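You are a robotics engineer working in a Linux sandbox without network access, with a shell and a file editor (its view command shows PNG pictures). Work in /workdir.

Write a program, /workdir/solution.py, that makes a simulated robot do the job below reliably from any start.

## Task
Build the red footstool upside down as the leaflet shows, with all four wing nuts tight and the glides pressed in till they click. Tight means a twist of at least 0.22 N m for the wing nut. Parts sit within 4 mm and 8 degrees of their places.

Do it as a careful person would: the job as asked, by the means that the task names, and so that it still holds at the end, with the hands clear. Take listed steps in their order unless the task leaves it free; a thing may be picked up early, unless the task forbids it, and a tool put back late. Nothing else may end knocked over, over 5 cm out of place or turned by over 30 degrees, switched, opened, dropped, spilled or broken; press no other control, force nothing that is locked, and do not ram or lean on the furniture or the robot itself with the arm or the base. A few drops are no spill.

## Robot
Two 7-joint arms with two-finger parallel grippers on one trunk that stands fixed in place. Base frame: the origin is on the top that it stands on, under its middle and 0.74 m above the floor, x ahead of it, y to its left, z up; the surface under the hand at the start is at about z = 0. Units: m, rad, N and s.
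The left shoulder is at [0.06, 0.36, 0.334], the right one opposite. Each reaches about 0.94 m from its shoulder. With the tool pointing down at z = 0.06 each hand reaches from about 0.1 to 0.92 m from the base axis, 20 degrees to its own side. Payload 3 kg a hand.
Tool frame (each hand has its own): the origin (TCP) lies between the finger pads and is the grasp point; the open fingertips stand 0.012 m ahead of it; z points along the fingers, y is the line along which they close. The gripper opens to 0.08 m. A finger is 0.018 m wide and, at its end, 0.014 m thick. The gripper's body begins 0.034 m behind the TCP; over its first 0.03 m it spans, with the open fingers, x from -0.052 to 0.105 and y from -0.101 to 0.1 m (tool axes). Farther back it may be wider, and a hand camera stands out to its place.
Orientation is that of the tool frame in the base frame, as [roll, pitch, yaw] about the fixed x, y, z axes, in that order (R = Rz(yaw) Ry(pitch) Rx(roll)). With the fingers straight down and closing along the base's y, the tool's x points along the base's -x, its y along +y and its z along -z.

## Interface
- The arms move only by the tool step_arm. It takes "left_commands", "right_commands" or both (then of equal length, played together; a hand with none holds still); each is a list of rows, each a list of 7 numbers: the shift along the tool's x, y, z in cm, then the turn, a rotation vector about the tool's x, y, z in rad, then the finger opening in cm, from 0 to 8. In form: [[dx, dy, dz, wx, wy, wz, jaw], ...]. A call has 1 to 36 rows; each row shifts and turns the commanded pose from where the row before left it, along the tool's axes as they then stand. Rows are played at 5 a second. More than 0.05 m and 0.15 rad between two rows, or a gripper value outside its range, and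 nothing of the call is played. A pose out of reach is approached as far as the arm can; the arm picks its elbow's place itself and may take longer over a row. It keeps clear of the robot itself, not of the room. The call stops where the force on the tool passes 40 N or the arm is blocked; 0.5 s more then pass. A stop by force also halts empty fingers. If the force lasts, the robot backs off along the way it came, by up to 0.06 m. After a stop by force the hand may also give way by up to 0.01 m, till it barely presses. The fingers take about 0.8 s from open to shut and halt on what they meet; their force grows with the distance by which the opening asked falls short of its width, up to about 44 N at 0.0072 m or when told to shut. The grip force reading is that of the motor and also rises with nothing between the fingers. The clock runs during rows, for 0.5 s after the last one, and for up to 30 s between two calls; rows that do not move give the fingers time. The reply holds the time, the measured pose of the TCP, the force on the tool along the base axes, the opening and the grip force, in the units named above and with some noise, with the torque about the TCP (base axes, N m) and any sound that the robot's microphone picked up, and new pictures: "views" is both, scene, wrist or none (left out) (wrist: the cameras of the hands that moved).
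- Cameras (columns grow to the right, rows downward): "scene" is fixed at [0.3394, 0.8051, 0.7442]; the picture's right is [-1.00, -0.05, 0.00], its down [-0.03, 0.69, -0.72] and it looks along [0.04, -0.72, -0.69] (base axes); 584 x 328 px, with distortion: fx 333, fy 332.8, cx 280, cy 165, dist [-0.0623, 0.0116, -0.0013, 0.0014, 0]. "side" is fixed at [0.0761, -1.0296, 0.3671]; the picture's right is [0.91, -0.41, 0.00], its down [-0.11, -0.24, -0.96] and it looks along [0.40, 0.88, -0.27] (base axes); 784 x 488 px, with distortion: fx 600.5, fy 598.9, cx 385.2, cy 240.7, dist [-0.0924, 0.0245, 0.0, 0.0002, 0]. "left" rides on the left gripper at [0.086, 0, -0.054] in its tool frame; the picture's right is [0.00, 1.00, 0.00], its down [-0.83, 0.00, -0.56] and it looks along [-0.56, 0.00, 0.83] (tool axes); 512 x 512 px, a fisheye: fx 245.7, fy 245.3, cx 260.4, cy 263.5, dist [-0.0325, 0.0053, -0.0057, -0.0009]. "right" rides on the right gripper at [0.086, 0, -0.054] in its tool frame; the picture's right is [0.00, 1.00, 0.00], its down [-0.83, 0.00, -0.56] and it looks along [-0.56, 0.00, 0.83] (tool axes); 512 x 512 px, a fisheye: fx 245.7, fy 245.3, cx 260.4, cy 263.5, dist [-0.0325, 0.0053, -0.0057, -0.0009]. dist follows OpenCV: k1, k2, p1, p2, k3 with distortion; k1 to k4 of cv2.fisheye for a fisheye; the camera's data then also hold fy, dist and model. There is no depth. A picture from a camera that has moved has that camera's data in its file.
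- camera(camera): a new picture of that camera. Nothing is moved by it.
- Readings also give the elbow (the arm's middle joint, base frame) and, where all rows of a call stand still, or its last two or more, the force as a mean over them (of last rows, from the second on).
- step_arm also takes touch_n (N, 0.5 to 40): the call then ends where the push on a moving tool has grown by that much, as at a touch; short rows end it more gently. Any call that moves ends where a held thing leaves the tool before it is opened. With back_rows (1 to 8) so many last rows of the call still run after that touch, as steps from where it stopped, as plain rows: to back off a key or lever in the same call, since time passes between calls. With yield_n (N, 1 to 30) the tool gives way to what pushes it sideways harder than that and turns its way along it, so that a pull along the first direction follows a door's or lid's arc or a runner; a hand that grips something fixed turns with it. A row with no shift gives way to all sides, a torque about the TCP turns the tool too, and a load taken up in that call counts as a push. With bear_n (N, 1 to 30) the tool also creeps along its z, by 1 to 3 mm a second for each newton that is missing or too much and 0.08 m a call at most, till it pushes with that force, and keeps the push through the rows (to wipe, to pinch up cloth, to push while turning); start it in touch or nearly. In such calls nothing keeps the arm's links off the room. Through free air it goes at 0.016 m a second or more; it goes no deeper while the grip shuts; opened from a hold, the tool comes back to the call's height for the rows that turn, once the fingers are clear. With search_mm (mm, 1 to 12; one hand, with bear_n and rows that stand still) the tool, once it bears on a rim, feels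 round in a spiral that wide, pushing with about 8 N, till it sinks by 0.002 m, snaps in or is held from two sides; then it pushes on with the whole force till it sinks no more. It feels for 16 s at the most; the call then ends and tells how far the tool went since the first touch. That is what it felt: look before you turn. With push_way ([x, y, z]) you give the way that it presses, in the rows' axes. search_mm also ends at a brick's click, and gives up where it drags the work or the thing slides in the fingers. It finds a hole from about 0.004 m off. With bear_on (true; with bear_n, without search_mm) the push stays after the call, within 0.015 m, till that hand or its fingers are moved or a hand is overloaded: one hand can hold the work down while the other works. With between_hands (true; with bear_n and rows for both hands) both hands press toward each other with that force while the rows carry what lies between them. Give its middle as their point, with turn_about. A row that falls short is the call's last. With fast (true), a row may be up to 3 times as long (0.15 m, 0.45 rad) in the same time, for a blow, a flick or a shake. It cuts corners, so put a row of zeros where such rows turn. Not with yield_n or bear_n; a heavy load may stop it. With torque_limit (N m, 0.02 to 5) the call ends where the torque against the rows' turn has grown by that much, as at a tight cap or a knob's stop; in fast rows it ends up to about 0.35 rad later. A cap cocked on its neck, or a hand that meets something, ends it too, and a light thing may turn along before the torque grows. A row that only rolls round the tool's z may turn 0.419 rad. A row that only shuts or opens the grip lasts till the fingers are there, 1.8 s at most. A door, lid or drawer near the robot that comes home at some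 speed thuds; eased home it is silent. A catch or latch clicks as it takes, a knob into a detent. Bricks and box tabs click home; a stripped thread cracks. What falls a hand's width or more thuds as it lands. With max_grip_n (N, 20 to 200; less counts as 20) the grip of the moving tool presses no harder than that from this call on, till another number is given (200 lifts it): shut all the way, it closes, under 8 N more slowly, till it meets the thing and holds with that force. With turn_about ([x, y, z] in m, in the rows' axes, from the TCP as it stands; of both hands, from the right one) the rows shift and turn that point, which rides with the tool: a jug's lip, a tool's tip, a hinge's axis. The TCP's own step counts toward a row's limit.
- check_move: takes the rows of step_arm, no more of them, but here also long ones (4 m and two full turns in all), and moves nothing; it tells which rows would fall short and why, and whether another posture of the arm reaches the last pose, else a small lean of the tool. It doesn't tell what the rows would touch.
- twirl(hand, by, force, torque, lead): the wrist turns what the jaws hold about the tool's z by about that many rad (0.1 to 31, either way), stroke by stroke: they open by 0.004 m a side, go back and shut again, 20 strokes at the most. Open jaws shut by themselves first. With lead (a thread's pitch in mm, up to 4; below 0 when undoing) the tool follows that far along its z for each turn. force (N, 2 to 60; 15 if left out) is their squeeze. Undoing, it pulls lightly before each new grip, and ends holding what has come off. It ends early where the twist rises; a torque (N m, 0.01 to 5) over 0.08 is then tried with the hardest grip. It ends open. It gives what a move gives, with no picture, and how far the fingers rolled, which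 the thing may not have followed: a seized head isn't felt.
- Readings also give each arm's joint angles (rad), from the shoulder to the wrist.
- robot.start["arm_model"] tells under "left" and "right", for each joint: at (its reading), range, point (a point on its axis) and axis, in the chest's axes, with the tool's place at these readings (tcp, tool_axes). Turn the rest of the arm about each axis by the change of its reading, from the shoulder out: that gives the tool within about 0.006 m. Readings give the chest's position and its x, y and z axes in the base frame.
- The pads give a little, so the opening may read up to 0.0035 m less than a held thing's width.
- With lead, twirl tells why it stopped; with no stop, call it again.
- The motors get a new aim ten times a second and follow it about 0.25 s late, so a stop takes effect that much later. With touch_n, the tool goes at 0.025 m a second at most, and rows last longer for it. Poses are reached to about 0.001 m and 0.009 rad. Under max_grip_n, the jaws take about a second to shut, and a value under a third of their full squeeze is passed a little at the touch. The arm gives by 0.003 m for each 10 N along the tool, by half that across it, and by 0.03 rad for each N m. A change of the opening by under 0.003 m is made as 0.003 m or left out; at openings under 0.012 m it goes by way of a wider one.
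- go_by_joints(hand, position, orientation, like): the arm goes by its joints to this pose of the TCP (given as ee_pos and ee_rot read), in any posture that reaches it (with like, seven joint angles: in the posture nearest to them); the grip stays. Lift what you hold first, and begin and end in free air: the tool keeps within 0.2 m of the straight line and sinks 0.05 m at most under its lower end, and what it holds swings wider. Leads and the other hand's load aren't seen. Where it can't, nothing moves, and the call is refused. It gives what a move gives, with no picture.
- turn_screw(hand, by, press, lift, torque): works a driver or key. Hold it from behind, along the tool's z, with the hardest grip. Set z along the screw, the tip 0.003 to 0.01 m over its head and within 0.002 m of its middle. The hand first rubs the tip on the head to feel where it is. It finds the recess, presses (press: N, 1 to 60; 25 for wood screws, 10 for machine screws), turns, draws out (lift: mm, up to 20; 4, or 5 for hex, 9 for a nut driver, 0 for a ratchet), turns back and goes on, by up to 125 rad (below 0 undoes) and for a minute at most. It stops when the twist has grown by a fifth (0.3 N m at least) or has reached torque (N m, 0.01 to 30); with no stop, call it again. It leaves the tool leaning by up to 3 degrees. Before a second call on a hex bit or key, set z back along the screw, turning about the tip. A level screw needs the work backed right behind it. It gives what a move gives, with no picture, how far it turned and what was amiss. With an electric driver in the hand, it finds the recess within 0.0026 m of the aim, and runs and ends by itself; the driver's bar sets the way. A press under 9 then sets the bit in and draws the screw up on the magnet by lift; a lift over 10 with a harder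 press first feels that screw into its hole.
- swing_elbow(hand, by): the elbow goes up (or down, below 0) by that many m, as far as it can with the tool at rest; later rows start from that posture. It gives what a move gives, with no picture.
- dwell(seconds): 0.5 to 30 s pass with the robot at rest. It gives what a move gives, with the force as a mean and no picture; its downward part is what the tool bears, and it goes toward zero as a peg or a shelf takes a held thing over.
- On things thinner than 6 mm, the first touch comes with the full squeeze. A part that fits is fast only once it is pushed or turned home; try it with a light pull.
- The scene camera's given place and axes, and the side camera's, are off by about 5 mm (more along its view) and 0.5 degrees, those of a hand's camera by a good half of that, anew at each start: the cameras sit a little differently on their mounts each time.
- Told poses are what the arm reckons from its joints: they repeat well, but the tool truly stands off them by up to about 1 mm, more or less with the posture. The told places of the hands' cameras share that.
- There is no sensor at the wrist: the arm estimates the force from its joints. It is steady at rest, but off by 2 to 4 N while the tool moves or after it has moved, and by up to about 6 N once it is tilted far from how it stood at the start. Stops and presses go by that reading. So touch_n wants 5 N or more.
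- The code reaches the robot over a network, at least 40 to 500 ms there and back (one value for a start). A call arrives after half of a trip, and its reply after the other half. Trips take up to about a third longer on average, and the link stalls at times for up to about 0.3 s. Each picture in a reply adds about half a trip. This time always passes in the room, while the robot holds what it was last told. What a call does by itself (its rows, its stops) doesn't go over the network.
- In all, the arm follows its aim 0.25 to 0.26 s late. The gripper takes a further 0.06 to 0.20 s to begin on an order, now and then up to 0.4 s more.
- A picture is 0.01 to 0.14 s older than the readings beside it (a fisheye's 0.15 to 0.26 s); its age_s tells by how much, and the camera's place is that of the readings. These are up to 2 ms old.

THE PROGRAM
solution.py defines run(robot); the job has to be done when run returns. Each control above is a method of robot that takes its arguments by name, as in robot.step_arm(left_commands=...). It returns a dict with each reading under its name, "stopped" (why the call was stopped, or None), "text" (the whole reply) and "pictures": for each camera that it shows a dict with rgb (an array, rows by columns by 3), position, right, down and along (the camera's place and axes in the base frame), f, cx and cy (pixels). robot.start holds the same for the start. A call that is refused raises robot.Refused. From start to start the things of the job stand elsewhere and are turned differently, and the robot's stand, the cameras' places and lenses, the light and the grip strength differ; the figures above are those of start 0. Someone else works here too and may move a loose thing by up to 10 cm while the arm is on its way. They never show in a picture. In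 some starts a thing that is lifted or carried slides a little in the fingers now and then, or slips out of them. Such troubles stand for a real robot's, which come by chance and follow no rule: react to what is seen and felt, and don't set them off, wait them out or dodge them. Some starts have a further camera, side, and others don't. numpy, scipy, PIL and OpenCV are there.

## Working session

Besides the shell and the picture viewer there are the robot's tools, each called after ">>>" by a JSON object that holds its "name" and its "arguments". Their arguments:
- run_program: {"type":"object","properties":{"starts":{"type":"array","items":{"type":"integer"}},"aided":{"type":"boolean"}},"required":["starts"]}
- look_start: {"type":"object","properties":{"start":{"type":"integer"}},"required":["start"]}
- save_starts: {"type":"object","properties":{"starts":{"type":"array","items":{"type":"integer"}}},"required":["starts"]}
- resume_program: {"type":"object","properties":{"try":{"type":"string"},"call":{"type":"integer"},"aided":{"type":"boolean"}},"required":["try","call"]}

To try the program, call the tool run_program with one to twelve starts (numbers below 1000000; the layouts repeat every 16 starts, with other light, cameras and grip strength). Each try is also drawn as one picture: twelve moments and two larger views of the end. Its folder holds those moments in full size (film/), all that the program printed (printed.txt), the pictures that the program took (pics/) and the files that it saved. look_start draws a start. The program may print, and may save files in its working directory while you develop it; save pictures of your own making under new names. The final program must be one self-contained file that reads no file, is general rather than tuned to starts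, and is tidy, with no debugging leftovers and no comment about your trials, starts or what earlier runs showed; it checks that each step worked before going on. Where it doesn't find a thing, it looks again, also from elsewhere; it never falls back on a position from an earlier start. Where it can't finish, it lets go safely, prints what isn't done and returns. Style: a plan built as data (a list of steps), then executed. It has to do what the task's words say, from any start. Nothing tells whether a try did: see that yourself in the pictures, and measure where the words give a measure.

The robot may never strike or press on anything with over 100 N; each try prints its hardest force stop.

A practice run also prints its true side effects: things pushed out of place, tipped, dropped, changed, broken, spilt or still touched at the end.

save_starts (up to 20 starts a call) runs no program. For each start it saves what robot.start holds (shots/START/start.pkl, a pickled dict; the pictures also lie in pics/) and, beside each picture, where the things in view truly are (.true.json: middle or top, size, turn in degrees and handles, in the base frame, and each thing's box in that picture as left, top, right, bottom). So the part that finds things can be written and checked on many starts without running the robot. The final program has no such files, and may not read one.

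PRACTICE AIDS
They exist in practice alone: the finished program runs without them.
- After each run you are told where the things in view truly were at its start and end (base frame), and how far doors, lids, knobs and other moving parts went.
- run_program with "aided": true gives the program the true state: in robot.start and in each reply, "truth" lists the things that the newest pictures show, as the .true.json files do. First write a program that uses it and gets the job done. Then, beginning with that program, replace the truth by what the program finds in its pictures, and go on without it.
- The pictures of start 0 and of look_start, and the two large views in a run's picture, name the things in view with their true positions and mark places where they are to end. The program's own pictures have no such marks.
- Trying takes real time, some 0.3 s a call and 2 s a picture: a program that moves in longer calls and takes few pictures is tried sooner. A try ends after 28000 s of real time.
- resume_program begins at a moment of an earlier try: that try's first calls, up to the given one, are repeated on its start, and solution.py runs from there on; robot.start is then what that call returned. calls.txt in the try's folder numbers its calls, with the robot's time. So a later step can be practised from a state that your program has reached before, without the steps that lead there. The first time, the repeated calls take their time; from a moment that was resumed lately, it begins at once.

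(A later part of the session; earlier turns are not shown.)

```bash
cd /workdir && cat src/30_room.py src/40_view.py
```

```text
# ---------------------------------------------------------------- clearances and paths

BASE_BALLS = np.array([(-0.08, 0, 0.03, 0.09), *((0, 0, z, 0.075) for z in (0.03, 0.07, 0.11, 0.15)), (0, 0, 0.21, 0.06)])
HAND_BALLS = np.array([(0, -0.07, -0.07, 0.05), (0, 0, -0.07, 0.055), (0, 0.07, -0.07, 0.05), (0.085, 0, -0.065, 0.03),
                       (0, -0.04, -0.01, 0.028), (0, 0.04, -0.01, 0.028)])
FAR = 0.04                              # clearances are told up to here
HAND_MARGIN, LINK_MARGIN = 0.027, 0.02  # the robot keeps that far from itself
WALL = 0.86


class Room:
    """What one arm has to keep clear of, while the other stands still."""

    def __init__(self, arm, other, bodies):
        self.chain, self.barred = arm.chain, arm.barred
        clouds = [apply(b.T, b.shape.cloud) for b in bodies]
        self.bodies, self.clouds = bodies, clouds
        self.lows, self.highs = np.array([c.min(0) for c in clouds]), np.array([c.max(0) for c in clouds])
        self.tree = cKDTree(np.concatenate(clouds), balanced_tree=False)
        frames = other.chain.frames(other.q)
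        bases = [BASE_BALLS[:, :3] + a.chain.shoulder * (1, 1, 0) for a in (arm, other)]
        self.balls = np.concatenate(bases + [other.chain.balls(frames), apply(frames[7], HAND_BALLS[:, :3])])
        self.radii = np.concatenate([BASE_BALLS[:, 3], BASE_BALLS[:, 3], BALL_RADIUS, HAND_BALLS[:, 3]])

    def around_tool(self, T, solids, but=(), table=0.0):
        """The clearance of solids that ride on the tool from all things but some, and from the table, eased by table."""
        corners = apply(T, solids.corners)
        low, high = corners.min(0), corners.max(0)
        least = min(FAR, low[2] + table, WALL - high[0])
        near = np.flatnonzero(((self.lows < high + FAR) & (self.highs > low - FAR)).all(1))
        near = [self.clouds[k] for k in near if self.bodies[k] not in but]
        return min(least, solids.nearest(apply(inv(T), np.concatenate(near)))) if near else least

    def around_arm(self, postures, hand, load=None):
        """The clearance of the links from things, and of the links, the hand and its load from the robot itself."""
        frames = self.chain.frames(postures)
        balls, tools = self.chain.balls(frames), inv(frames[:, 7])
        moving, near_end, far_end = BALL_LINK > 1, BALL_LINK < 2, BALL_LINK > 3
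        things = self.tree.query(balls[:, moving], distance_upper_bound=0.07 + FAR)[0]
        things = np.minimum(things, np.minimum(balls[:, moving, 2], WALL - balls[:, moving, 0])) - BALL_RADIUS[moving]
        fixed = np.concatenate([np.broadcast_to(self.balls, (len(balls),) + self.balls.shape), balls[:, near_end]], 1)
        radii = np.concatenate([self.radii, BALL_RADIUS[near_end]])
        far = norm(balls[:, far_end, None] - fixed[:, None]) - BALL_RADIUS[far_end, None] - radii
        elbow = norm(balls[:, moving & ~far_end, None] - self.balls) - BALL_RADIUS[moving & ~far_end, None] - self.radii
        least = np.minimum(things.min(1), np.minimum(far.min((1, 2)), elbow.min((1, 2))) - LINK_MARGIN).clip(max=FAR)
        local = apply(tools, fixed)
        rows, columns = np.nonzero(norm(local) < 0.32)
        for solids, margin in [(hand, HAND_MARGIN)] + [(load, 0.0)] * bool(load):
            np.minimum.at(least, rows, solids.distance(local[rows, columns]) - radii[columns] - margin)
        return least

    def shaft(self, T, high, solids, but=()):
        """What the tightness of the tool's way straight down by high to T costs; at T itself it may all but touch."""
        least = FAR * (self.around_tool(T, solids, but, 0.008) > 0.0003)
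        for height in np.linspace(0.006, high, int(high / 0.02) + 2):
            if least > 0.002:
                least = min(least, self.around_tool(raised(T, height), solids, but, 0.008))
        return 1.5 * max(0, 1 - least / 0.012) ** 2 if least > 0.002 else np.inf

    def posture(self, T, high, hand, near):
        """The cost of the best posture from which the tool goes straight down by high to T, and that posture."""
        postures = self.chain.postures(T, 48)
        postures = postures[self.chain.slack(postures) > 0.06]
        if not len(postures):
            return np.inf, None
        costs = 0.6 * (1 - self.chain.slack(postures) / 0.5).clip(0) ** 2 + 0.1 * np.abs(postures[:, 2]) + 0.03 * norm(postures - near)
        costs += ramp(postures[:, 3], 2.7, 2.85) * ramp(np.abs(postures[:, 2]), 1.0, 1.5)  # folded and rolled over
        costs += sum(2 * np.exp(-(norm(postures - q) / 0.8) ** 2) for q in self.barred)
        order = np.argsort(costs)
        order = np.concatenate([order[:12:2], order[12::max(1, len(order) // 10)]])
        way, miss = self.chain.follow(postures[order], [raised(T, h) for h in np.linspace(0, high, 5)])
        good = (miss < 0.001) & (self.chain.slack(way).min(1) > 0.05) & (np.abs(np.diff(way, axis=1)).max((1, 2)) < 0.2 + high)
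        if not good.any():
            return np.inf, None
        way, costs = way[good], costs[order][good]
        room = self.around_arm(way[:, ::2].reshape(-1, 7), hand).reshape(-1, 3).min(1)
        costs += 1.5 * (1 - room / 0.03).clip(0) ** 2 + 0.6 * (1 - self.chain.slack(way).min(1) / 0.3).clip(0) ** 2
        costs[room < 0.002] = np.inf
        return costs.min(), way[costs.argmin(), -1]


class Passage:
    """The search for a way by the joints from one posture to another; its margins grow from what the ends allow."""
    MARGINS, GROWTH = np.array([0.015, 0.03]), np.array([0.06, 0.12])  # of the arm and of the tool

    def __init__(self, room, start, goal, hand, load, rng):
        self.room, self.chain, self.hand, self.load, self.rng = room, room.chain, hand, load, rng
        self.ends, self.solids = np.array([start, goal]), hand + load if load else hand
        self.barred = [q for q in room.barred if norm(self.ends - q).min() > 0.3]
        tools = self.chain.frames(self.ends)[:, 7]
        self.corners = apply(tools, self.solids.corners)
        self.margins = np.column_stack([room.around_arm(self.ends, hand, load), [room.around_tool(T, self.solids) for T in tools]])

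    def free_share(self, a, b):
        """The share of the way from posture a to b that is free."""
        frames = self.chain.frames(np.linspace(a, b, 9))
        marks = np.concatenate([apply(frames[:, 7], self.solids.corners), frames[:, :7, :3, 3]], 1)
        shares = np.linspace(0, 1, int(norm(np.diff(marks, axis=0)).sum(0).max() / 0.015) + 3)
        for first in range(1, len(shares), 16):
            postures = a + shares[first:first + 16, None] * (b - a)
            tools = self.chain.frames(postures)[:, 7]
            moved = norm(apply(tools, self.solids.corners)[:, None] - self.corners).max(-1)
            needs = np.minimum((self.margins - 0.002 + moved[..., None] * self.GROWTH).min(1), self.MARGINS)
            arm_room = self.room.around_arm(postures, self.hand, self.load)
            for k, (q, T, need) in enumerate(zip(postures, tools, needs)):
                if arm_room[k] < need[0] or self.room.around_tool(T, self.solids) < need[1] \
                        or any(norm(q - barred) < 0.25 for barred in self.barred):
                    return shares[first + k - 1]
        return 1.0

    def aims(self, trees):
        """Postures to head for: above the two ends and in the open, then at random, by turns near a tree and afar."""
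        out = []
        for q, other in (self.ends, self.ends[::-1]):
            T = self.chain.frames(q)[7]
            out_front = (self.chain.shoulder * (1, 0.5, 0) + 0.45 * X - T[:3, 3]) * (1, 1, 0)
            for height, share in itertools.product((0.08, 0.17, 0.28), (0, 0.5)):
                way = [pose((Z * height + out_front * share) * s) @ T for s in np.linspace(0.2, 1, 5)]
                out.append(self.chain.follow(q, way)[0][-1])
            out += [np.append(aim[:6], other[6]) for aim in out[-4:]]
        yield from sorted(out + [(a + b) / 2 for a, b in zip(out[:6], out[10:16])], key=lambda q: norm(self.ends - q).sum())
        for _ in range(300):
            small = min(trees, key=len)
            yield small[self.rng.integers(len(small))][-1] + self.rng.normal(size=7) * 0.25
            yield self.ends[0] + self.rng.uniform(-0.3, 1.3) * (self.ends[1] - self.ends[0]) + self.rng.normal(size=7) * 0.7

    def grow(self, tree, aim):
        """Extends a tree, a list of paths from its root, towards a posture; gives the new path and whether it got there."""
        path = min(tree, key=lambda p: norm(p[-1] - aim))
        share = self.free_share(path[-1], aim)
        step = (aim - path[-1]) * (1 if share == 1 else 0.8 * share)
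        if share == 1 or norm(step) > 0.05:
            tree += [path + [path[-1] + step * s] for s in (0.5, 1)]
            return tree[-1], share == 1
        return None, False

    def shortened(self, path):
        """The path without needless corners, the other way round."""
        path = [a + s * (b - a) for a, b in zip(path, path[1:]) for s in (0, 1 / 3, 2 / 3)] + path[-1:]
        kept = [len(path) - 1]
        while kept[-1]:
            kept.append(next((k for k in range(kept[-1] - 1) if self.free_share(path[kept[-1]], path[k]) == 1), kept[-1] - 1))
        return [path[k] for k in kept]

    def in_stages(self, a, b):
        """The postures after a that lead to b in moves whose arcs are flat enough for the robot."""
        places = self.chain.frames(np.linspace(a, b, 15))[:, 7, :3, 3]
        if norm(places - np.linspace(places[0], places[-1], 15)).max() < 0.16 and places[:, 2].min() > places[[0, -1], 2].min() - 0.035:
            return [b]
        return self.in_stages(a, (a + b) / 2) + self.in_stages((a + b) / 2, b)

    def search(self):
        """The postures to go through, or None."""
        trees = [[[q]] for q in self.ends]
        if self.free_share(*self.ends) == 1:
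            return self.in_stages(*self.ends)
        for aim, side in ((aim, side) for aim in self.aims(trees) for side in (0, 1)):
            one = self.grow(trees[side], aim.clip(self.chain.low + 0.06, self.chain.high - 0.06))[0]
            other, joined = self.grow(trees[1 - side], one[-1]) if one else (None, False)
            if joined:
                path = self.shortened(self.shortened((one + other[-2::-1])[::1 - 2 * side]))
                return [q for a, b in zip(path, path[1:]) for q in self.in_stages(a, b)]
        return None


# ---------------------------------------------------------------- pictures

TONES = np.array([(1 / 3, 1 / 3, 1 / 3), (1, 0, -1), (1, -1, 0)], np.float32)  # brightness, warmth, redness
RIM = 250  # px; the fisheye's picture ends here


def ramp(value, low, high):
    return ((value - low) / (high - low)).clip(0, 1)


def likeness(colour, tones):
    """How far tones, with the table's brightness as 1, look like a colour."""
    light, warm, red = np.moveaxis(tones, -1, 0)
    warm, red = warm / (light + 0.1), red / (light + 0.1)
    if colour == 'wood':
        return ramp(warm, 0.12, 0.26) * ramp(red - 0.7 * warm, 0.04, -0.02)
    if colour == 'brass':
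        return ramp(warm, 0.15, 0.35) * ramp(red - 0.41 * warm, 0.04, 0.0)
    if colour == 'red':
        return ramp(red, 0.15, 0.35) * ramp(red - 0.7 * warm, -0.02, 0.03)
    if colour == 'white':
        return ramp(light, 1.0, 1.3) * ramp(np.abs(warm), 0.3, 0.18)
    if colour == 'pale':
        return ramp(np.abs(warm), 0.4, 0.25)
    return ramp(np.abs(warm) + np.abs(red), 0.16, 0.08) * ramp(light, 0.3, 0.5)  # grey


@dataclass
class Lens:
    """How a hand's camera truly sits, against where it is told to be, and its colour cast."""
    shift: np.ndarray = field(default_factory=lambda: np.zeros(6))
    gains: np.ndarray = field(default_factory=lambda: np.ones(3, np.float32))


class View:
    """One picture of a hand's camera, with what of the robot stands in the way."""

    def __init__(self, picture, lens, tool, opening, balls):
        self.rgb, self.lens, self.tool, self.balls = picture['rgb'], lens, tool, balls
        self.told = pose(picture['position'])
        left, _, right = np.linalg.svd(np.array([picture['right'], picture['down'], picture['along']]).T)
        self.told[:3, :3] = left @ right
        self.focus, self.centre = np.array([picture['f'], picture['fy']]), np.array([picture['cx'], picture['cy']])
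        self.bend = np.append(picture['dist'][::-1], 1)
        self.hand = Solids(p for p in hand_solids(opening).pieces if p[0][0, 3] < 0.03).moved(tool)
        self.shift = np.zeros(6)
        self.develop()

    def develop(self):
        tones = (self.rgb * self.lens.gains) @ TONES.T
        light, warm, _ = tones[40:330:4, 60:450:4].reshape(-1, 3).T
        grey = np.abs(warm) < 0.12 * light
        self.tones = tones / max(60, np.percentile(light[grey], 70) if grey.any() else 0)

    @property
    def T(self):
        shift = self.lens.shift + self.shift
        return self.told @ pose(shift[:3], shift[3:])

    def project(self, points):
        c = apply(inv(self.T), points)
        off = np.maximum(norm(c[..., :2]), 1e-9)
        angle = np.arctan2(off, c[..., 2]).clip(max=1.3)
        return self.centre + self.focus * c[..., :2] * (angle * np.polyval(self.bend, angle ** 2) / off)[..., None]

    def rays(self, pixels):
        flat = (pixels - self.centre) / self.focus
        angle = off = np.maximum(norm(flat), 1e-9)
        for _ in range(6):
            angle = (off / np.polyval(self.bend, angle ** 2)).clip(max=1.3)
        return np.concatenate([flat * (np.sin(angle) / off)[..., None], np.cos(angle)[..., None]], -1) @ self.T[:3, :3].T

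    def read(self, pixels, image=None):
        image, flat = self.tones if image is None else image, np.float32(pixels).reshape(-1, 2)
        rows = np.resize(flat, (len(flat) // 1024 + 1, 1024, 2))
        values = cv2.remap(image, rows, None, cv2.INTER_LINEAR, borderMode=cv2.BORDER_REPLICATE)
        return values.reshape(-1, *image.shape[2:])[:len(flat)].reshape(pixels.shape[:-1] + image.shape[2:])

    def depths(self, bodies):
        """How far the view reaches before it meets the robot or these bodies, for each square of 4 pixels."""
        eye, size = self.T[:3, 3], self.rgb.shape[0] // 4
        way = self.rays(np.mgrid[:size, :size][::-1].reshape(2, -1).T * 4 + 1.5)
        to = self.balls[:, :3] - eye
        along = way @ to.T
        hit = (norm(to) ** 2 - along ** 2 < self.balls[:, 3] ** 2) & (along > -self.balls[:, 3])
        depth = np.where(hit, along - self.balls[:, 3], 9).min(1)
        depth[self.hand.hides(eye + 0.25 * way, eye, 0.001)] = 0
        for body in bodies:
            cloud = apply(body.T, body.shape.cloud)
            column, row = (self.project(cloud) // 4).astype(int).clip(0, size - 1).T
            np.minimum.at(depth, row * size + column, norm(cloud - eye))
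        depth[norm(np.mgrid[:size, :size].reshape(2, -1).T * 4 + 2 - 2.0 * size) > RIM] = 0
        return cv2.erode(np.float32(depth).reshape(size, size), np.ones((3, 3), np.uint8))

    def shows(self, points, bodies=(), grow=0.0):
        """Which points are in the picture, and hidden neither by the robot nor by these bodies."""
        seen, eye = norm(self.project(points) - np.array(self.rgb.shape[1::-1]) / 2) < RIM, self.T[:3, 3]
        if not seen.any():
            return seen
        way, depth = unit(points - eye), norm(points - eye)

        def meet(spheres):
            to = spheres[:, :3] - eye
            along = way @ to.T
            return (norm(to) ** 2 - along ** 2 < spheres[:, 3] ** 2) & (along > -spheres[:, 3]), along - depth[:, None]

        hit, beyond = meet(self.balls)
        seen &= ~(hit & (beyond < 0)).any(1)
        seen[seen] = ~self.hand.hides(points[seen], eye, 0.001)
        spheres = np.array([(*b.middle, b.shape.radius + grow) for b in bodies]).reshape(-1, 4)
        hit, beyond = meet(spheres)
        hit &= beyond < spheres[:, 3]
        for k in np.flatnonzero(hit[seen].any(0)):
            test, into = seen & hit[:, k], inv(bodies[k].T)
            seen[test] = ~bodies[k].shape.solids.hides(apply(into, points[test]), apply(into, eye), grow)
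        return seen


# ---------------------------------------------------------------- fitting models to the edges in pictures

class Trace:
    """The edges that a body should show in a view, and how strong the picture's edges are across each."""
    STEP = 0.5

    def __init__(self, body, view, others, reach):
        self.body, self.view, shape, eye = body, view, body.shape, apply(inv(body.T), view.T[:3, 3])
        point, way, out, rim, colour = shape.lines(eye)
        across = unit(np.cross(way, eye - point))
        across *= np.where((across * out).sum(1) < 0, -1, 1)[:, None]
        keep = (norm(np.cross(way, unit(eye - point))) > 0.3) & ~shape.solids.hides(point + across * 3e-4 * rim[:, None], eye, -4e-4)
        keep[keep] = view.shows(apply(body.T, point[keep]), [b for b in others if b is not body], 5e-4)
        self.local, self.rim, colour = point[keep], rim[keep], colour[keep]
        self.points, way, across = apply(body.T, self.local), way[keep] @ body.T[:3, :3].T, across[keep] @ body.T[:3, :3].T
        self.pixels, ahead, aside = view.project(self.points + np.stack([0 * way, way, across]) * 1e-4)
        along = unit(ahead - self.pixels)
        self.normals = along[:, ::-1] * (1, -1)
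        scale = ((aside - self.pixels) * self.normals).sum(1) / 1e-4
        self.normals *= np.sign(scale)[:, None]
        self.pull = across * np.abs(scale)[:, None]  # px across the edge for each metre that the point moves
        self.offsets = np.arange(-reach, reach + 0.1, self.STEP)
        wide = np.arange(-reach - 2, reach + 2.1, self.STEP)
        tones = view.read(self.pixels[:, None, None] + wide[:, None, None] * self.normals[:, None, None]
                          + np.array([-1, 0, 1])[:, None] * along[:, None, None]).mean(2)
        self.inside, self.outside = tones[:, :-8], tones[:, 8:]
        level = tones[:, :, 0].mean(1, keepdims=True) + 0.25
        self.strength = norm(tones[:, 5:-3] - tones[:, 3:-5]) / level
        for name in set(colour) - {'any'}:
            inside, outside = self.inside[colour == name], self.outside[colour == name]
            if name == 'dark':
                proper = ramp((outside[..., 0] + 0.05) / (inside[..., 0] + 0.05), 1.0, 1.15)
            else:
                inside, outside = (likeness(shape.colour if name == 'own' else name, t) for t in (inside, outside))
                proper = inside * (1 - 0.6 * outside * (name != 'pale'))
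            self.strength[colour == name] *= 0.15 + 0.85 * proper
        self.firm = np.where(colour == 'any', 0.5, 1.0)

    def __len__(self):
        return len(self.points)

    def by_body(self):
        """How the edges move across themselves as the body shifts and turns about its middle, in base axes."""
        return np.hstack([self.pull, np.cross(self.points - self.body.middle, self.pull)])

    def by_camera(self):
        T = self.view.T
        return -np.hstack([self.pull @ T[:3, :3], np.cross(self.points - T[:3, 3], self.pull) @ T[:3, :3]])

    def peaks(self, width):
        """The likeliest edge near each sample: how far off it is, and how clear from 0 to 1."""
        s, rows = self.strength, np.arange(len(self))
        crest = (s[:, 1:-1] >= s[:, :-2]) & (s[:, 1:-1] > s[:, 2:])
        k = (crest * s[:, 1:-1] * np.exp(-0.5 * (self.offsets[1:-1] / width) ** 2)).argmax(1)
        a, b, c = (s[rows, k + i] for i in range(3))
        found = self.offsets[k + 1] + self.STEP * (0.5 * (a - c) / np.minimum(a - 2 * b + c, -1e-6)).clip(-1, 1)
        return found, crest[rows, k] * ramp(b, 0.03, 0.2)


def nudge(body, step):
    middle = body.middle
    body.T = pose(middle + step[:3], step[3:]) @ pose(-middle) @ body.T


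def strayed(body, home):
    """The step that has led from the pose home to the body's."""
    return np.concatenate([body.middle - apply(home, body.shape.middle), rotvec(body.T @ inv(home))])


def leeway(shift, turn, axes=np.eye(3)):
    """Six steps (columns) by which a pose may be off: mm and degrees, along and about these axes."""
    return np.kron(np.eye(2), axes[:3, :3]) * np.concatenate([np.ones(3) * shift * MM, np.ones(3) * turn * DEG])


def seek(body, views, others, free):
    """Moves the body to where its edges match best within about twice its leeway."""
    traces = [t for t in (Trace(body, v, others, 0) for v in views) if len(t)]
    if not traces:
        return
    reach = int(np.clip(2.2 * np.percentile(np.concatenate([norm(t.by_body() @ free) for t in traces]), 90), 3, 40))
    traces = [Trace(body, t.view, others, reach) for t in traces]
    moves = np.concatenate([t.by_body() @ free for t in traces]) / Trace.STEP
    strength = np.tanh(np.concatenate([t.strength for t in traces]) / 0.25)
    pick = np.random.default_rng(0).permutation(len(moves))[:300]
    moves, strength, rng = np.float32(moves[pick]), strength[pick], np.random.default_rng(1)
    trials, starts = np.vstack([np.zeros(6), rng.normal(size=(1500, 6))]), np.arange(len(pick)) * strength.shape[1]
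    for spread in (0.4, 0.2, 0.1, 0.05, 0):
        blurred = ndimage.gaussian_filter1d(strength, max(1.0, spread * reach * 0.6), axis=1)
        blurred[:, [0, -1]] = blurred.mean()
        index = (np.float32(trials) @ moves.T + reach / Trace.STEP + 0.5).clip(0, strength.shape[1] - 1).astype(np.int32)
        worth = blurred.ravel()[index + starts].mean(1) * (1 - 0.006 * (trials ** 2).sum(1))
        best = trials[np.argsort(-worth)[:25]]
        trials = np.vstack([best, np.repeat(best, 24, 0) + rng.normal(size=(600, 6)) * spread])
    nudge(body, free @ best[0])


def equations(trace, width):
    """Offsets of the picture's edges from the model's, and the weights that they deserve."""
    found, clear = trace.peaks(width)
    return found, clear * trace.firm / (1 + (found / (0.4 * width)) ** 2) ** 2


def fit(body, views, others, free, coarse=True):
    """Fits the body's pose to the views within its leeway; its score becomes the share of its outline that is seen."""
    home = body.T
    if coarse:
        seek(body, views, others, free)
    for width in (2.5, 1.8, 1.3, 1.3):
        traces = [t for t in (Trace(body, v, others, 4) for v in views) if len(t)]
        if not traces:
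            body.score = 0.0
            return body
        views, J = [t.view for t in traces], np.concatenate([t.by_body() for t in traces]) @ free
        found, weight = np.hstack([equations(t, width) for t in traces])
        nudge(body, free @ np.linalg.solve(J.T * weight @ J + np.eye(6), J.T * weight @ found
                                           - np.linalg.solve(free, strayed(body, home))))
    found, clear = np.hstack([t.peaks(1.3) for t in traces])
    worth = np.concatenate([t.firm ** 2 for t in traces])[:, None] \
        * (unit(np.concatenate([t.pull for t in traces])) @ body.T[:3, :3]) ** 2
    met, due = np.sqrt(clear) * ramp(np.abs(found), 1.5, 0.7) @ worth, worth.sum(0)
    overall = met.sum() / (due.sum() + 3)
    body.score = float(overall + ((met + 2 * overall) / (due + 2)).min()) / 2
    return body


def calibrate(bodies, views, others, widths=(4, 3, 2.5, 2, 1.5, 1.3, 1.3)):
    """Fits bodies that rest on the table and the places of the cameras together."""
    lenses, homes = list({id(v.lens): v.lens for v in views}.values()), [b.T for b in bodies]
    owners = bodies + lenses + views
    column = {id(owner): 6 * k + np.arange(6) for k, owner in enumerate(owners)}
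    spread = np.concatenate([np.diag(leeway((5, 5, 0.1), (0.05, 0.05, 5)))] * len(bodies)
                            + [np.diag(leeway(4, 0.3))] * len(lenses) + [np.diag(leeway(0.1, 0.02))] * len(views))
    for width in widths:
        state = np.concatenate([strayed(b, home) for b, home in zip(bodies, homes)] + [o.shift for o in lenses + views])
        H, g = np.diag(spread ** -2), -state / spread ** 2
        for body, view in itertools.product(bodies, views):
            trace = Trace(body, view, others, int(2 * width) + 1)
            if len(trace):
                found, weight = equations(trace, width)
                J = np.hstack([trace.by_body(), trace.by_camera(), trace.by_camera()])
                k = np.concatenate([column[id(owner)] for owner in (body, view.lens, view)])
                H[np.ix_(k, k)] += J.T * weight @ J
                g[k] += J.T * weight @ found
        steps = np.linalg.solve(H, g).reshape(-1, 6)
        for body, step in zip(bodies, steps):
            nudge(body, step)
        for owner, step in zip(lenses + views, steps[len(bodies):]):
            owner.shift = owner.shift + step


def balance(views):
    """Takes the colour cast out of one camera's views: the table is grey."""
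    table = np.stack(np.meshgrid(np.arange(0.08, 0.56, 0.02), np.arange(-0.44, 0.45, 0.02), [0]), -1).reshape(-1, 3)
    colours = np.concatenate([v.read(v.project(table[v.shows(table)]), v.rgb) for v in views]) + 1.0
    casts = np.log(colours / colours.mean(1, keepdims=True))
    usual = norm(casts - np.median(casts, 0)) < 0.08
    views[0].lens.gains = np.float32(np.exp(-np.median(casts[usual], 0)))
    for view in views:
        view.develop()
```

```bash
cd /workdir && cat src/45_find.py src/50_arm.py
```

```text
# ---------------------------------------------------------------- finding things

class Hull:
    """For each cell of a region, how well it has a colour in all the views that show it."""

    def __init__(self, views, colour, known, region, pitch=0.003, strict=1.2):
        self.low, self.pitch = np.array(region[0]), pitch
        blocks = np.ceil((np.array(region[1]) - self.low) / pitch / 4).astype(int)
        masks, depths = [self.verdicts(v, colour, pitch) for v in views], [v.depths(known) for v in views]

        def poll(cells, judge, leave):
            votes = np.zeros((len(cells), 2))
            for view, mask, depth in zip(views, masks, depths):
                alive = np.flatnonzero(votes[:, 1] < leave)
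                points = self.low + cells[alive] * pitch
                pixels, far = view.project(points), norm(points - view.T[:3, 3])
                column, row = (pixels // 4).astype(int).clip(0, len(depth) - 1).T
                votes[alive] += (far < depth[row, column] + 0.008)[:, None] * judge(view, mask, pixels, far)
            return votes[:, 0] * (votes[:, 1] < leave), votes[:, 1]

        def nearby(view, mask, pixels, far):
            away = cv2.distanceTransform(np.uint8(mask[..., 1] > 0.5), cv2.DIST_L2, 3)
            near = view.read(pixels, away) * far < 3.2 * pitch * view.focus[0]
            return np.stack([near, ~near], 1)

        cells = np.indices(blocks).reshape(3, -1).T * 4
        cells = cells[poll(cells + 1.5, nearby, 1.5)[0] >= min(2, len(views))]
        cells = (cells[:, None] + np.indices((4, 4, 4)).reshape(3, -1).T).reshape(-1, 3)
        hits, misses = poll(cells, lambda view, mask, pixels, far: view.read(pixels, mask), 2.5 / strict)
        value = np.exp(-strict * misses) * ramp(hits, 0.6 if len(views) > 1 else 0, min(1.8, len(views)))
        self.grid = np.zeros(blocks * 4 + 2, np.uint8)
        self.grid[tuple(cells.T + 1)] = value * 255
        self.points = self.low + cells[value > 0.3] * pitch
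        for body in known:
            self.clear(body)

    @staticmethod
    def verdicts(view, colour, pitch):
        """How far each pixel speaks for the colour and how far against it; glare speaks for nothing."""
        like, light = likeness(colour, view.tones), view.tones[..., 0]
        if colour == 'white' and pitch < 0.005:
            like *= ramp(light * 100 / cv2.medianBlur(np.uint8((light * 100).clip(1, 255)), 61), 1.08, 1.2)
        glare = ramp(light, 1.25, 1.4) * (colour in ('wood', 'brass'))
        return np.float32(np.stack([like, (1 - like) * (1 - glare)], -1))

    def cells(self, points):
        cells = ((points - self.low) / self.pitch + 1.5).astype(np.int32)
        return tuple(cells[..., k].clip(0, self.grid.shape[k] - 1) for k in range(3))

    def clear(self, body, margin=0.003):
        near = np.flatnonzero(norm(self.points - body.middle) < body.shape.radius + margin)
        near = near[body.shape.solids.distance(apply(inv(body.T), self.points[near])) < margin]
        self.grid[self.cells(self.points[near])] = 0
        self.points = np.delete(self.points, near, 0)

    def match(self, turns, places, points):
        return self.grid[self.cells(np.einsum('nij,mj->nmi', turns, points, optimize=True) + places[:, None])].mean(1) / 255

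    def propose(self, shape, probes, rests, rng, count=40000):
        """Poses at which the shape fills the hull best, one for each place; rests None allows any turn and height."""
        inside, outside = (p - shape.middle for p in probes)
        if rests is None:
            points, turns = self.points, Rotation.random(count, rng).as_matrix()
        else:
            points, rest = self.points, np.array(rests)[rng.integers(len(rests), size=count)]
            turns = (spin(rng.uniform(0, 2 * np.pi, count)) @ rest)[:, :3, :3]
            heights = rest[:, 2, :3] @ shape.middle + rest[:, 2, 3]
            levels = np.unique((heights + turns[:, 2] @ inside[0]).round(3))
            points = points[np.abs(points[:, 2:] - levels).min(1) < 1.5 * self.pitch]
        if not len(points):
            return []
        places = points[rng.integers(len(points), size=count)] - turns @ inside[0]
        loose = np.ones(6) if rests is None else np.array([1, 1, 0, 0, 0, 1])
        if rests is not None:
            places[:, 2] = heights
        keep = np.argsort(0.5 * self.match(turns, places, outside[:8]) - self.match(turns, places, inside[:12]))[:2500]
        turns, places = turns[keep], places[keep]
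        for spread in (0.006, 0.004, 0.003, 0.002, 0.001, 0):
            worth = self.match(turns, places, inside) - 0.7 * self.match(turns, places, outside)
            order, best = np.argsort(-worth), []
            while len(order) and len(best) < 10:
                near = norm(places[order] - places[order[0]]) < 0.02
                best.append(order[near][:4 if spread else 1])
                order = order[~near]
            best = np.concatenate(best)
            steps = rng.normal(size=(len(best), 30, 6)) * loose * spread * (np.arange(30) > 0)[:, None]
            turns, places, worth = turns[best], places[best], worth[best]
            if spread:
                turns = Rotation.from_rotvec(steps[..., 3:].reshape(-1, 3) / shape.radius).as_matrix() @ np.repeat(turns, 30, 0)
                places = (places[:, None] + steps[..., :3]).reshape(-1, 3)
        return [pose(place, rotvec(turn)) @ pose(-shape.middle) for turn, place in zip(turns[worth > 0.25], places[worth > 0.25])]


def spread_out(points, count):
    """So many of the points, the first near their middle and each next as far from the others as can be."""
    chosen, far = [], -norm(points - points.mean(0))
    for k in range(count):
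        chosen.append(points[far.argmax()])
        far = np.minimum(far if k else np.inf, norm(points - chosen[-1]))
    return np.array(chosen)


def probes_of(shape):
    """Points that have the shape's colour, and points next to them that have not."""
    if shape is TOP:
        return [spread_out(np.array([e.point for e in outline(rectangle(x, y), FELT)]), 50) for x, y in ((283, 213), (255, 184))]
    if shape is LEAFLET:
        rims = [np.array([e.point for e in outline(rectangle(240 + d, 420 + d, 120), 0) if e.point[0] < 0.2]) for d in (-16, 30)]
        return [spread_out(apply(turned(Y, -60 * DEG), rim), 50) for rim in rims]
    if shape is GLIDE:
        return [np.concatenate([ring(count) * r + Z * z for count, r, z in rings]) * MM
                for rings in (((1, 0, 16), (6, 9, 19), (6, 9, 12), (5, 5, 20), (5, 6, 12)), ((12, 17, 16), (6, 9, 30), (6, 9, 2)))]
    inside, outside = shape.cloud - shape.normals * 0.0017, shape.cloud + shape.normals * 0.006
    return spread_out(inside[shape.solids.distance(inside) < -0.001], 50), spread_out(outside[shape.solids.distance(outside) > 0.005], 80)


def resting(shape, axis, angle):
    T = turned(axis, angle * DEG)
    return raised(T, -apply(T, shape.cloud)[:, 2].min())


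UPRIGHT, ROUND = np.eye(4), range(0, 360, 30)
RESTS = {shape: [UPRIGHT] + [resting(shape, X, angle) for angle in angles] for shape, angles in (
    (LONG_RAIL, (90, -90, 180)), (NOTCHED_RAIL, (90, -90, 180)), (LONG_CLEAT, (90, -90)), (SHORT_CLEAT, (90, -90)), (NUT, (85, -85)))}
RESTS[GLIDE] = [UPRIGHT] + [resting(GLIDE, Y, angle) for angle in (50, 90, 180)]
STOCK = {TOP: 1, LEAFLET: 1, PLATE: 1, LEG: 4, LONG_RAIL: 2, BAR: 1, LONG_CLEAT: 1, SHORT_CLEAT: 1, NOTCHED_RAIL: 2, NUT: 4, GLIDE: 4}
PROBES = {shape: probes_of(shape) for shape in STOCK}
ON_TABLE, ANYHOW = leeway((3, 3, 0.1), (0.05, 0.05, 3)), leeway(3, 4)


def on_table(body):
    """Whether the body lies on the table in one of its usual resting poses."""
    level = twins(body)[0][2]
    return any(np.abs((level - rest[2]) * (1, 1, 1, 10)).max() < 0.012 for rest in RESTS.get(body.shape, [UPRIGHT]))


def twins(body):
    """The poses that show the body just as it is."""
    if body.shape is GLIDE:
        level = body.T @ turned(Z, np.arctan2(-body.T[2, 1], -body.T[2, 0]))
        return [level @ turned(Z, a * DEG) for a in ROUND]
    if body.shape in (LONG_CLEAT, SHORT_CLEAT):
        return sorted([body.T, body.T @ at(z=CLEAT_TOP) @ turned(X, np.pi)], key=lambda T: -T[2, 2])
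    return [body.T]


def overlap(a, b):
    """The share of one body's surface that lies well inside the other."""
    if norm(a.middle - b.middle) > a.shape.radius + b.shape.radius:
        return 0.0
    return max((q.shape.solids.distance(apply(inv(q.T) @ p.T, (p.shape.cloud - 0.002 * p.shape.normals)[::5])) < 0).mean()
               for p, q in ((a, b), (b, a)))


def slot_shades(leg, views, others):
    """For each side of a leg's block, how much darker its middle is than its flanks, and how well that is seen."""
    shades, weights = np.zeros((2, 4))
    points = np.array([(BLOCK / 2 + 0.7, y, z) for y in (0, -12, 12) for z in np.linspace(SLOT_FOOT + 8, BLOCK_TOP - 5, 8)]) * MM
    for k, view in itertools.product(range(4), views):
        T = leg.T @ turned(Z, k * np.pi / 2)
        spots = apply(T, points)
        facing = unit(view.T[:3, 3] - spots[4]) @ T[:3, 0]
        if facing > 0.15:
            seen = view.shows(spots, [b for b in others if b is not leg] + [leg], -3e-4).reshape(3, -1).all(0)
            light = np.log(view.read(view.project(spots))[:, 0] + 0.05).reshape(3, -1)[:, seen]
            weight = facing * 0.3 / norm(view.T[:3, 3] - spots[4]) / 8
            shades[k] += weight * (light[1:].min(0) - light[0]).clip(-0.2, 0.5).sum()
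            weights[k] += weight * seen.sum()
    return shades / np.maximum(weights, 1e-6), weights


def turn_to_slots(leg, views, others, bias=0.0):
    """Turns a leg's model so that its slots lie where the dark stripes are, with a bias to stay; tells how sure that is."""
    shades, weights = slot_shades(leg, views, others)
    evidence = (shades - 0.1).clip(-0.1, 0.1) / 0.1 * weights
    pairs = evidence + np.roll(evidence, -1) + (bias, 0, 0, 0)
    leg.T = leg.T @ turned(Z, pairs.argmax() * np.pi / 2)
    return np.diff(np.sort(pairs))[-1]


def settle(body, views, others, free):
    """Fits a newly found body, also turned over in the ways that leave its bulk the same."""
    fit(body, views, others, free)
    if body.shape is LEG:
        turn_to_slots(body, views, others)
        return fit(body, views, others, free, coarse=False)
    if body.shape in (LONG_RAIL, NOTCHED_RAIL) and free is ANYHOW:
        twin = Body(body.shape, body.T @ at(z=RAIL_TOP) @ turned(X, np.pi))
        return max(body, fit(twin, views, others, free, coarse=False), key=lambda b: b.score)
    return body


def table_ends(views):
    """The y at which the grey table ends on the right and on the left."""
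    ys = np.arange(-0.9, 0.9, 0.01)
    spots = np.stack(np.meshgrid(np.arange(0.05, 0.6, 0.02), ys, [0]), -1).reshape(-1, 3)
    grey, shown = np.zeros((2, len(ys)))
    for view in views:
        seen = view.shows(spots)
        grey += (seen * likeness('grey', view.read(view.project(spots)))).reshape(len(ys), -1).sum(1)
        shown += seen.reshape(len(ys), -1).sum(1)
    beyond = ndimage.median_filter(grey / (shown + 1), 5) < 0.25
    return max(ys[beyond & (ys < -0.4)], default=-0.9), min(ys[beyond & (ys > 0.4)], default=0.9)


def discover(shapes, views, bodies, fixed, region, rng, least):
    """Looks in the views for those things of these shapes that the bodies lack and adds them; gives the doubtful rest."""
    def lacking(shape):
        return STOCK[shape] - sum(b.shape is shape for b in bodies)

    def candidates(shape, rests):
        poses = hull.propose(shape, PROBES[shape], rests, rng)
        poses = [T for T in poses if all(np.greater(gap(T, R), (0.005, 0.15)).any() for R in tried)][:lacking(shape) + 1]
        tried.extend(poses)
        return [settle(Body(shape, T), views, bodies + fixed, ANYHOW if rests is None else ON_TABLE) for T in poses]

    doubtful = []
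    for colour in dict.fromkeys(shape.colour for shape in shapes):
        kinds = [shape for shape in shapes if shape.colour == colour and lacking(shape)]
        large = TOP in kinds or LEAFLET in kinds
        hull = kinds and Hull(views, colour, bodies + fixed, region, *((0.005, 0.4) if large else ()))
        for upright, shape in itertools.product((True,) if large else (True, False), kinds):
            tried = []
            for _ in range(STOCK[shape] + 1):
                modes = [[UPRIGHT]] if upright else [[rest] for rest in RESTS.get(shape, [UPRIGHT])] + [None]
                found = [body for rests in modes * (lacking(shape) > 0) for body in candidates(shape, rests)]
                for body in sorted(found, key=lambda b: -b.score - 0.06 * on_table(b)):
                    if lacking(shape) and all(overlap(body, b) < 0.15 for b in bodies):
                        if body.score > least + 0.15 * (upright and not large):
                            bodies.append(body)
                            hull.clear(body)
                        else:
                            doubtful.append(body)
    return [b for b in doubtful if lacking(b.shape) and all(overlap(b, other) < 0.15 for other in bodies)]


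# ---------------------------------------------------------------- moving an arm

SPARE, LET_GO = 0.016, 0.008  # how much wider than a part the fingers are when they take it and when they leave it


class Trouble(Exception):
    """Something did not go as planned; the message tells what."""


class Arm:
    """One arm: its readings, what it holds, and its basic moves."""

    def __init__(self, robot, hand):
        self.robot, self.hand, self.chain, self.lens = robot, hand, Chain(robot.start, hand), Lens()
        self.opening, self.held, self.in_hand = 0.08, None, np.eye(4)
        self.barred = []     # postures that it could not get to
        self.clicks = 0      # how many it has heard
        self.note(robot.start)
        self.aim = self.T    # the commanded pose
        self.ceiling = 0.0   # the height from which the tool last came straight down

    def note(self, reply):
        self.q, self.T = np.array(reply[self.hand + '_joint angles']), pose(reply[self.hand + '_ee_pos'])
        self.T[:3, :3] = Rotation.from_euler('xyz', reply[self.hand + '_ee_rot']).as_matrix()
        self.width, self.torque = reply[self.hand + '_gripper_width'], np.array(reply[self.hand + '_ft_torque'])
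        self.clicks += bool(re.search('heard.*(snap|click)', reply.get('text', '')))
        if self.held:
            self.held.T = self.T @ self.in_hand
        return reply

    @property
    def gripper(self):
        return hand_solids(max(self.width, self.opening))

    @property
    def load(self):
        return self.held and self.held.shape.solids.moved(self.in_hand)

    @property
    def solids(self):
        return self.gripper + self.load if self.held else self.gripper

    @property
    def empty(self):
        return self.width < 0.0015

    def check_hold(self):
        if self.held and self.empty:
            raise Trouble(f'the {self.held.shape.name} slipped out of the fingers')

    def play(self, poses, **options):
        """Takes the tool through these poses, a row or more for each; the last reply tells what stopped it."""
        poses = [between(A, B, share) for A, B in zip([self.aim] + poses, poses)
                 for share in np.linspace(0, 1, int(max(np.divide(gap(A, B), (0.045, 0.14)))) + 2)[1:]]
        for k in range(0, len(poses), 36):
            line = [self.aim] + poses[k:k + 36]
            rows = [[*(step[:3, 3] * 100).tolist(), *rotvec(step).tolist(), self.opening * 100]
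                    for step in inv(np.array(line[:-1])) @ line[1:]]
            wanted = {'views': options.get('views', 'none') if k + 36 >= len(poses) else 'none'}
            reply = self.note(self.robot.step_arm(**{self.hand + '_commands': rows, **options, **wanted}))
            self.aim = line[-1]
            if reply['stopped']:
                self.aim = min((between(A, B, s) for A, B in zip(line, line[1:]) for s in np.linspace(0, 1, 11)),
                               key=lambda T: np.dot(gap(T, self.T), (1, 0.05)))
                break
        if np.greater(gap(self.aim, self.T), (0.003, 0.03)).any():
            self.aim = self.T
        self.check_hold()
        return reply

    def move(self, goal, speed=0.1, **options):
        """Takes the tool straight to the goal, easing in and out unless it feels its way."""
        far, angle = gap(self.aim, goal)
        count = int(np.ceil(max(far / speed * 5, angle / 0.085, 1)))
        shares = np.arange(1, count + 1) / count
        shares = shares if 'touch_n' in options else (shares + shares ** 2 * (3 - 2 * shares)) / 2
        return self.play([between(self.aim, goal, s) for s in shares], **options)

    def reach(self, goal, speed=0.1, **options):
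        """A move through free air, which has to arrive."""
        reply = self.move(goal, speed, **options)
        if not reply['stopped'] and np.greater(gap(self.T, goal), (0.0012, 0.01)).any():
            self.aim = self.T
            reply = self.move(goal, speed, **options)
        if reply['stopped'] or np.greater(gap(self.T, goal), (0.004, 0.03)).any():
            raise Trouble(f"the {self.hand} hand {'met something' if reply['stopped'] else 'fell short'}")

    def feel(self, goal):
        """A move close to things, which has to arrive without a touch."""
        self.reach(goal, 0.025, touch_n=10)

    def rise(self):
        if self.ceiling > self.aim[2, 3] + 0.002:
            self.reach(raised(self.aim, self.ceiling - self.aim[2, 3]), 0.08)

    def fingers(self, opening):
        if opening != self.opening:
            self.opening = min(float(opening), 0.08)
            self.play([self.aim])

    def let_go(self):
        self.held = None
        self.fingers(self.width + LET_GO + 0.001)

    def swing(self, q, room):
        """Goes by the joints to a posture, or by rows where the robot won't; tells whether the arm is in that posture."""
        way = np.linspace(self.q, q, int(np.abs(q - self.q).max() / 0.05) + 2)
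        *poses, T = self.chain.frames(way[1:])[:, 7]
        try:
            reply = self.note(self.robot.go_by_joints(hand=self.hand, position=T[:3, 3].tolist(), like=q.tolist(),
                                                      orientation=Rotation.from_matrix(T[:3, :3]).as_euler('xyz').tolist()))
        except self.robot.Refused:
            followed, miss = self.chain.follow(self.q, poses + [T])
            if miss > 0.001 or self.chain.slack(followed).min() < 0.03 or room.around_arm(followed, self.gripper, self.load).min() < -0.002:
                self.barred.append(way[len(way) // 2])
                return False
            reply = self.play(poses + [T])
        arrived = not reply['stopped'] and gap(self.T, T)[0] < 0.01
        self.aim, self.ceiling = T if arrived else self.T, self.T[2, 3]
        self.check_hold()
        if not arrived:
            self.barred.append(q)
            raise Trouble(f'the {self.hand} arm was stopped on its way')
        return self.chain.apart(self.q, q) < 0.03
```

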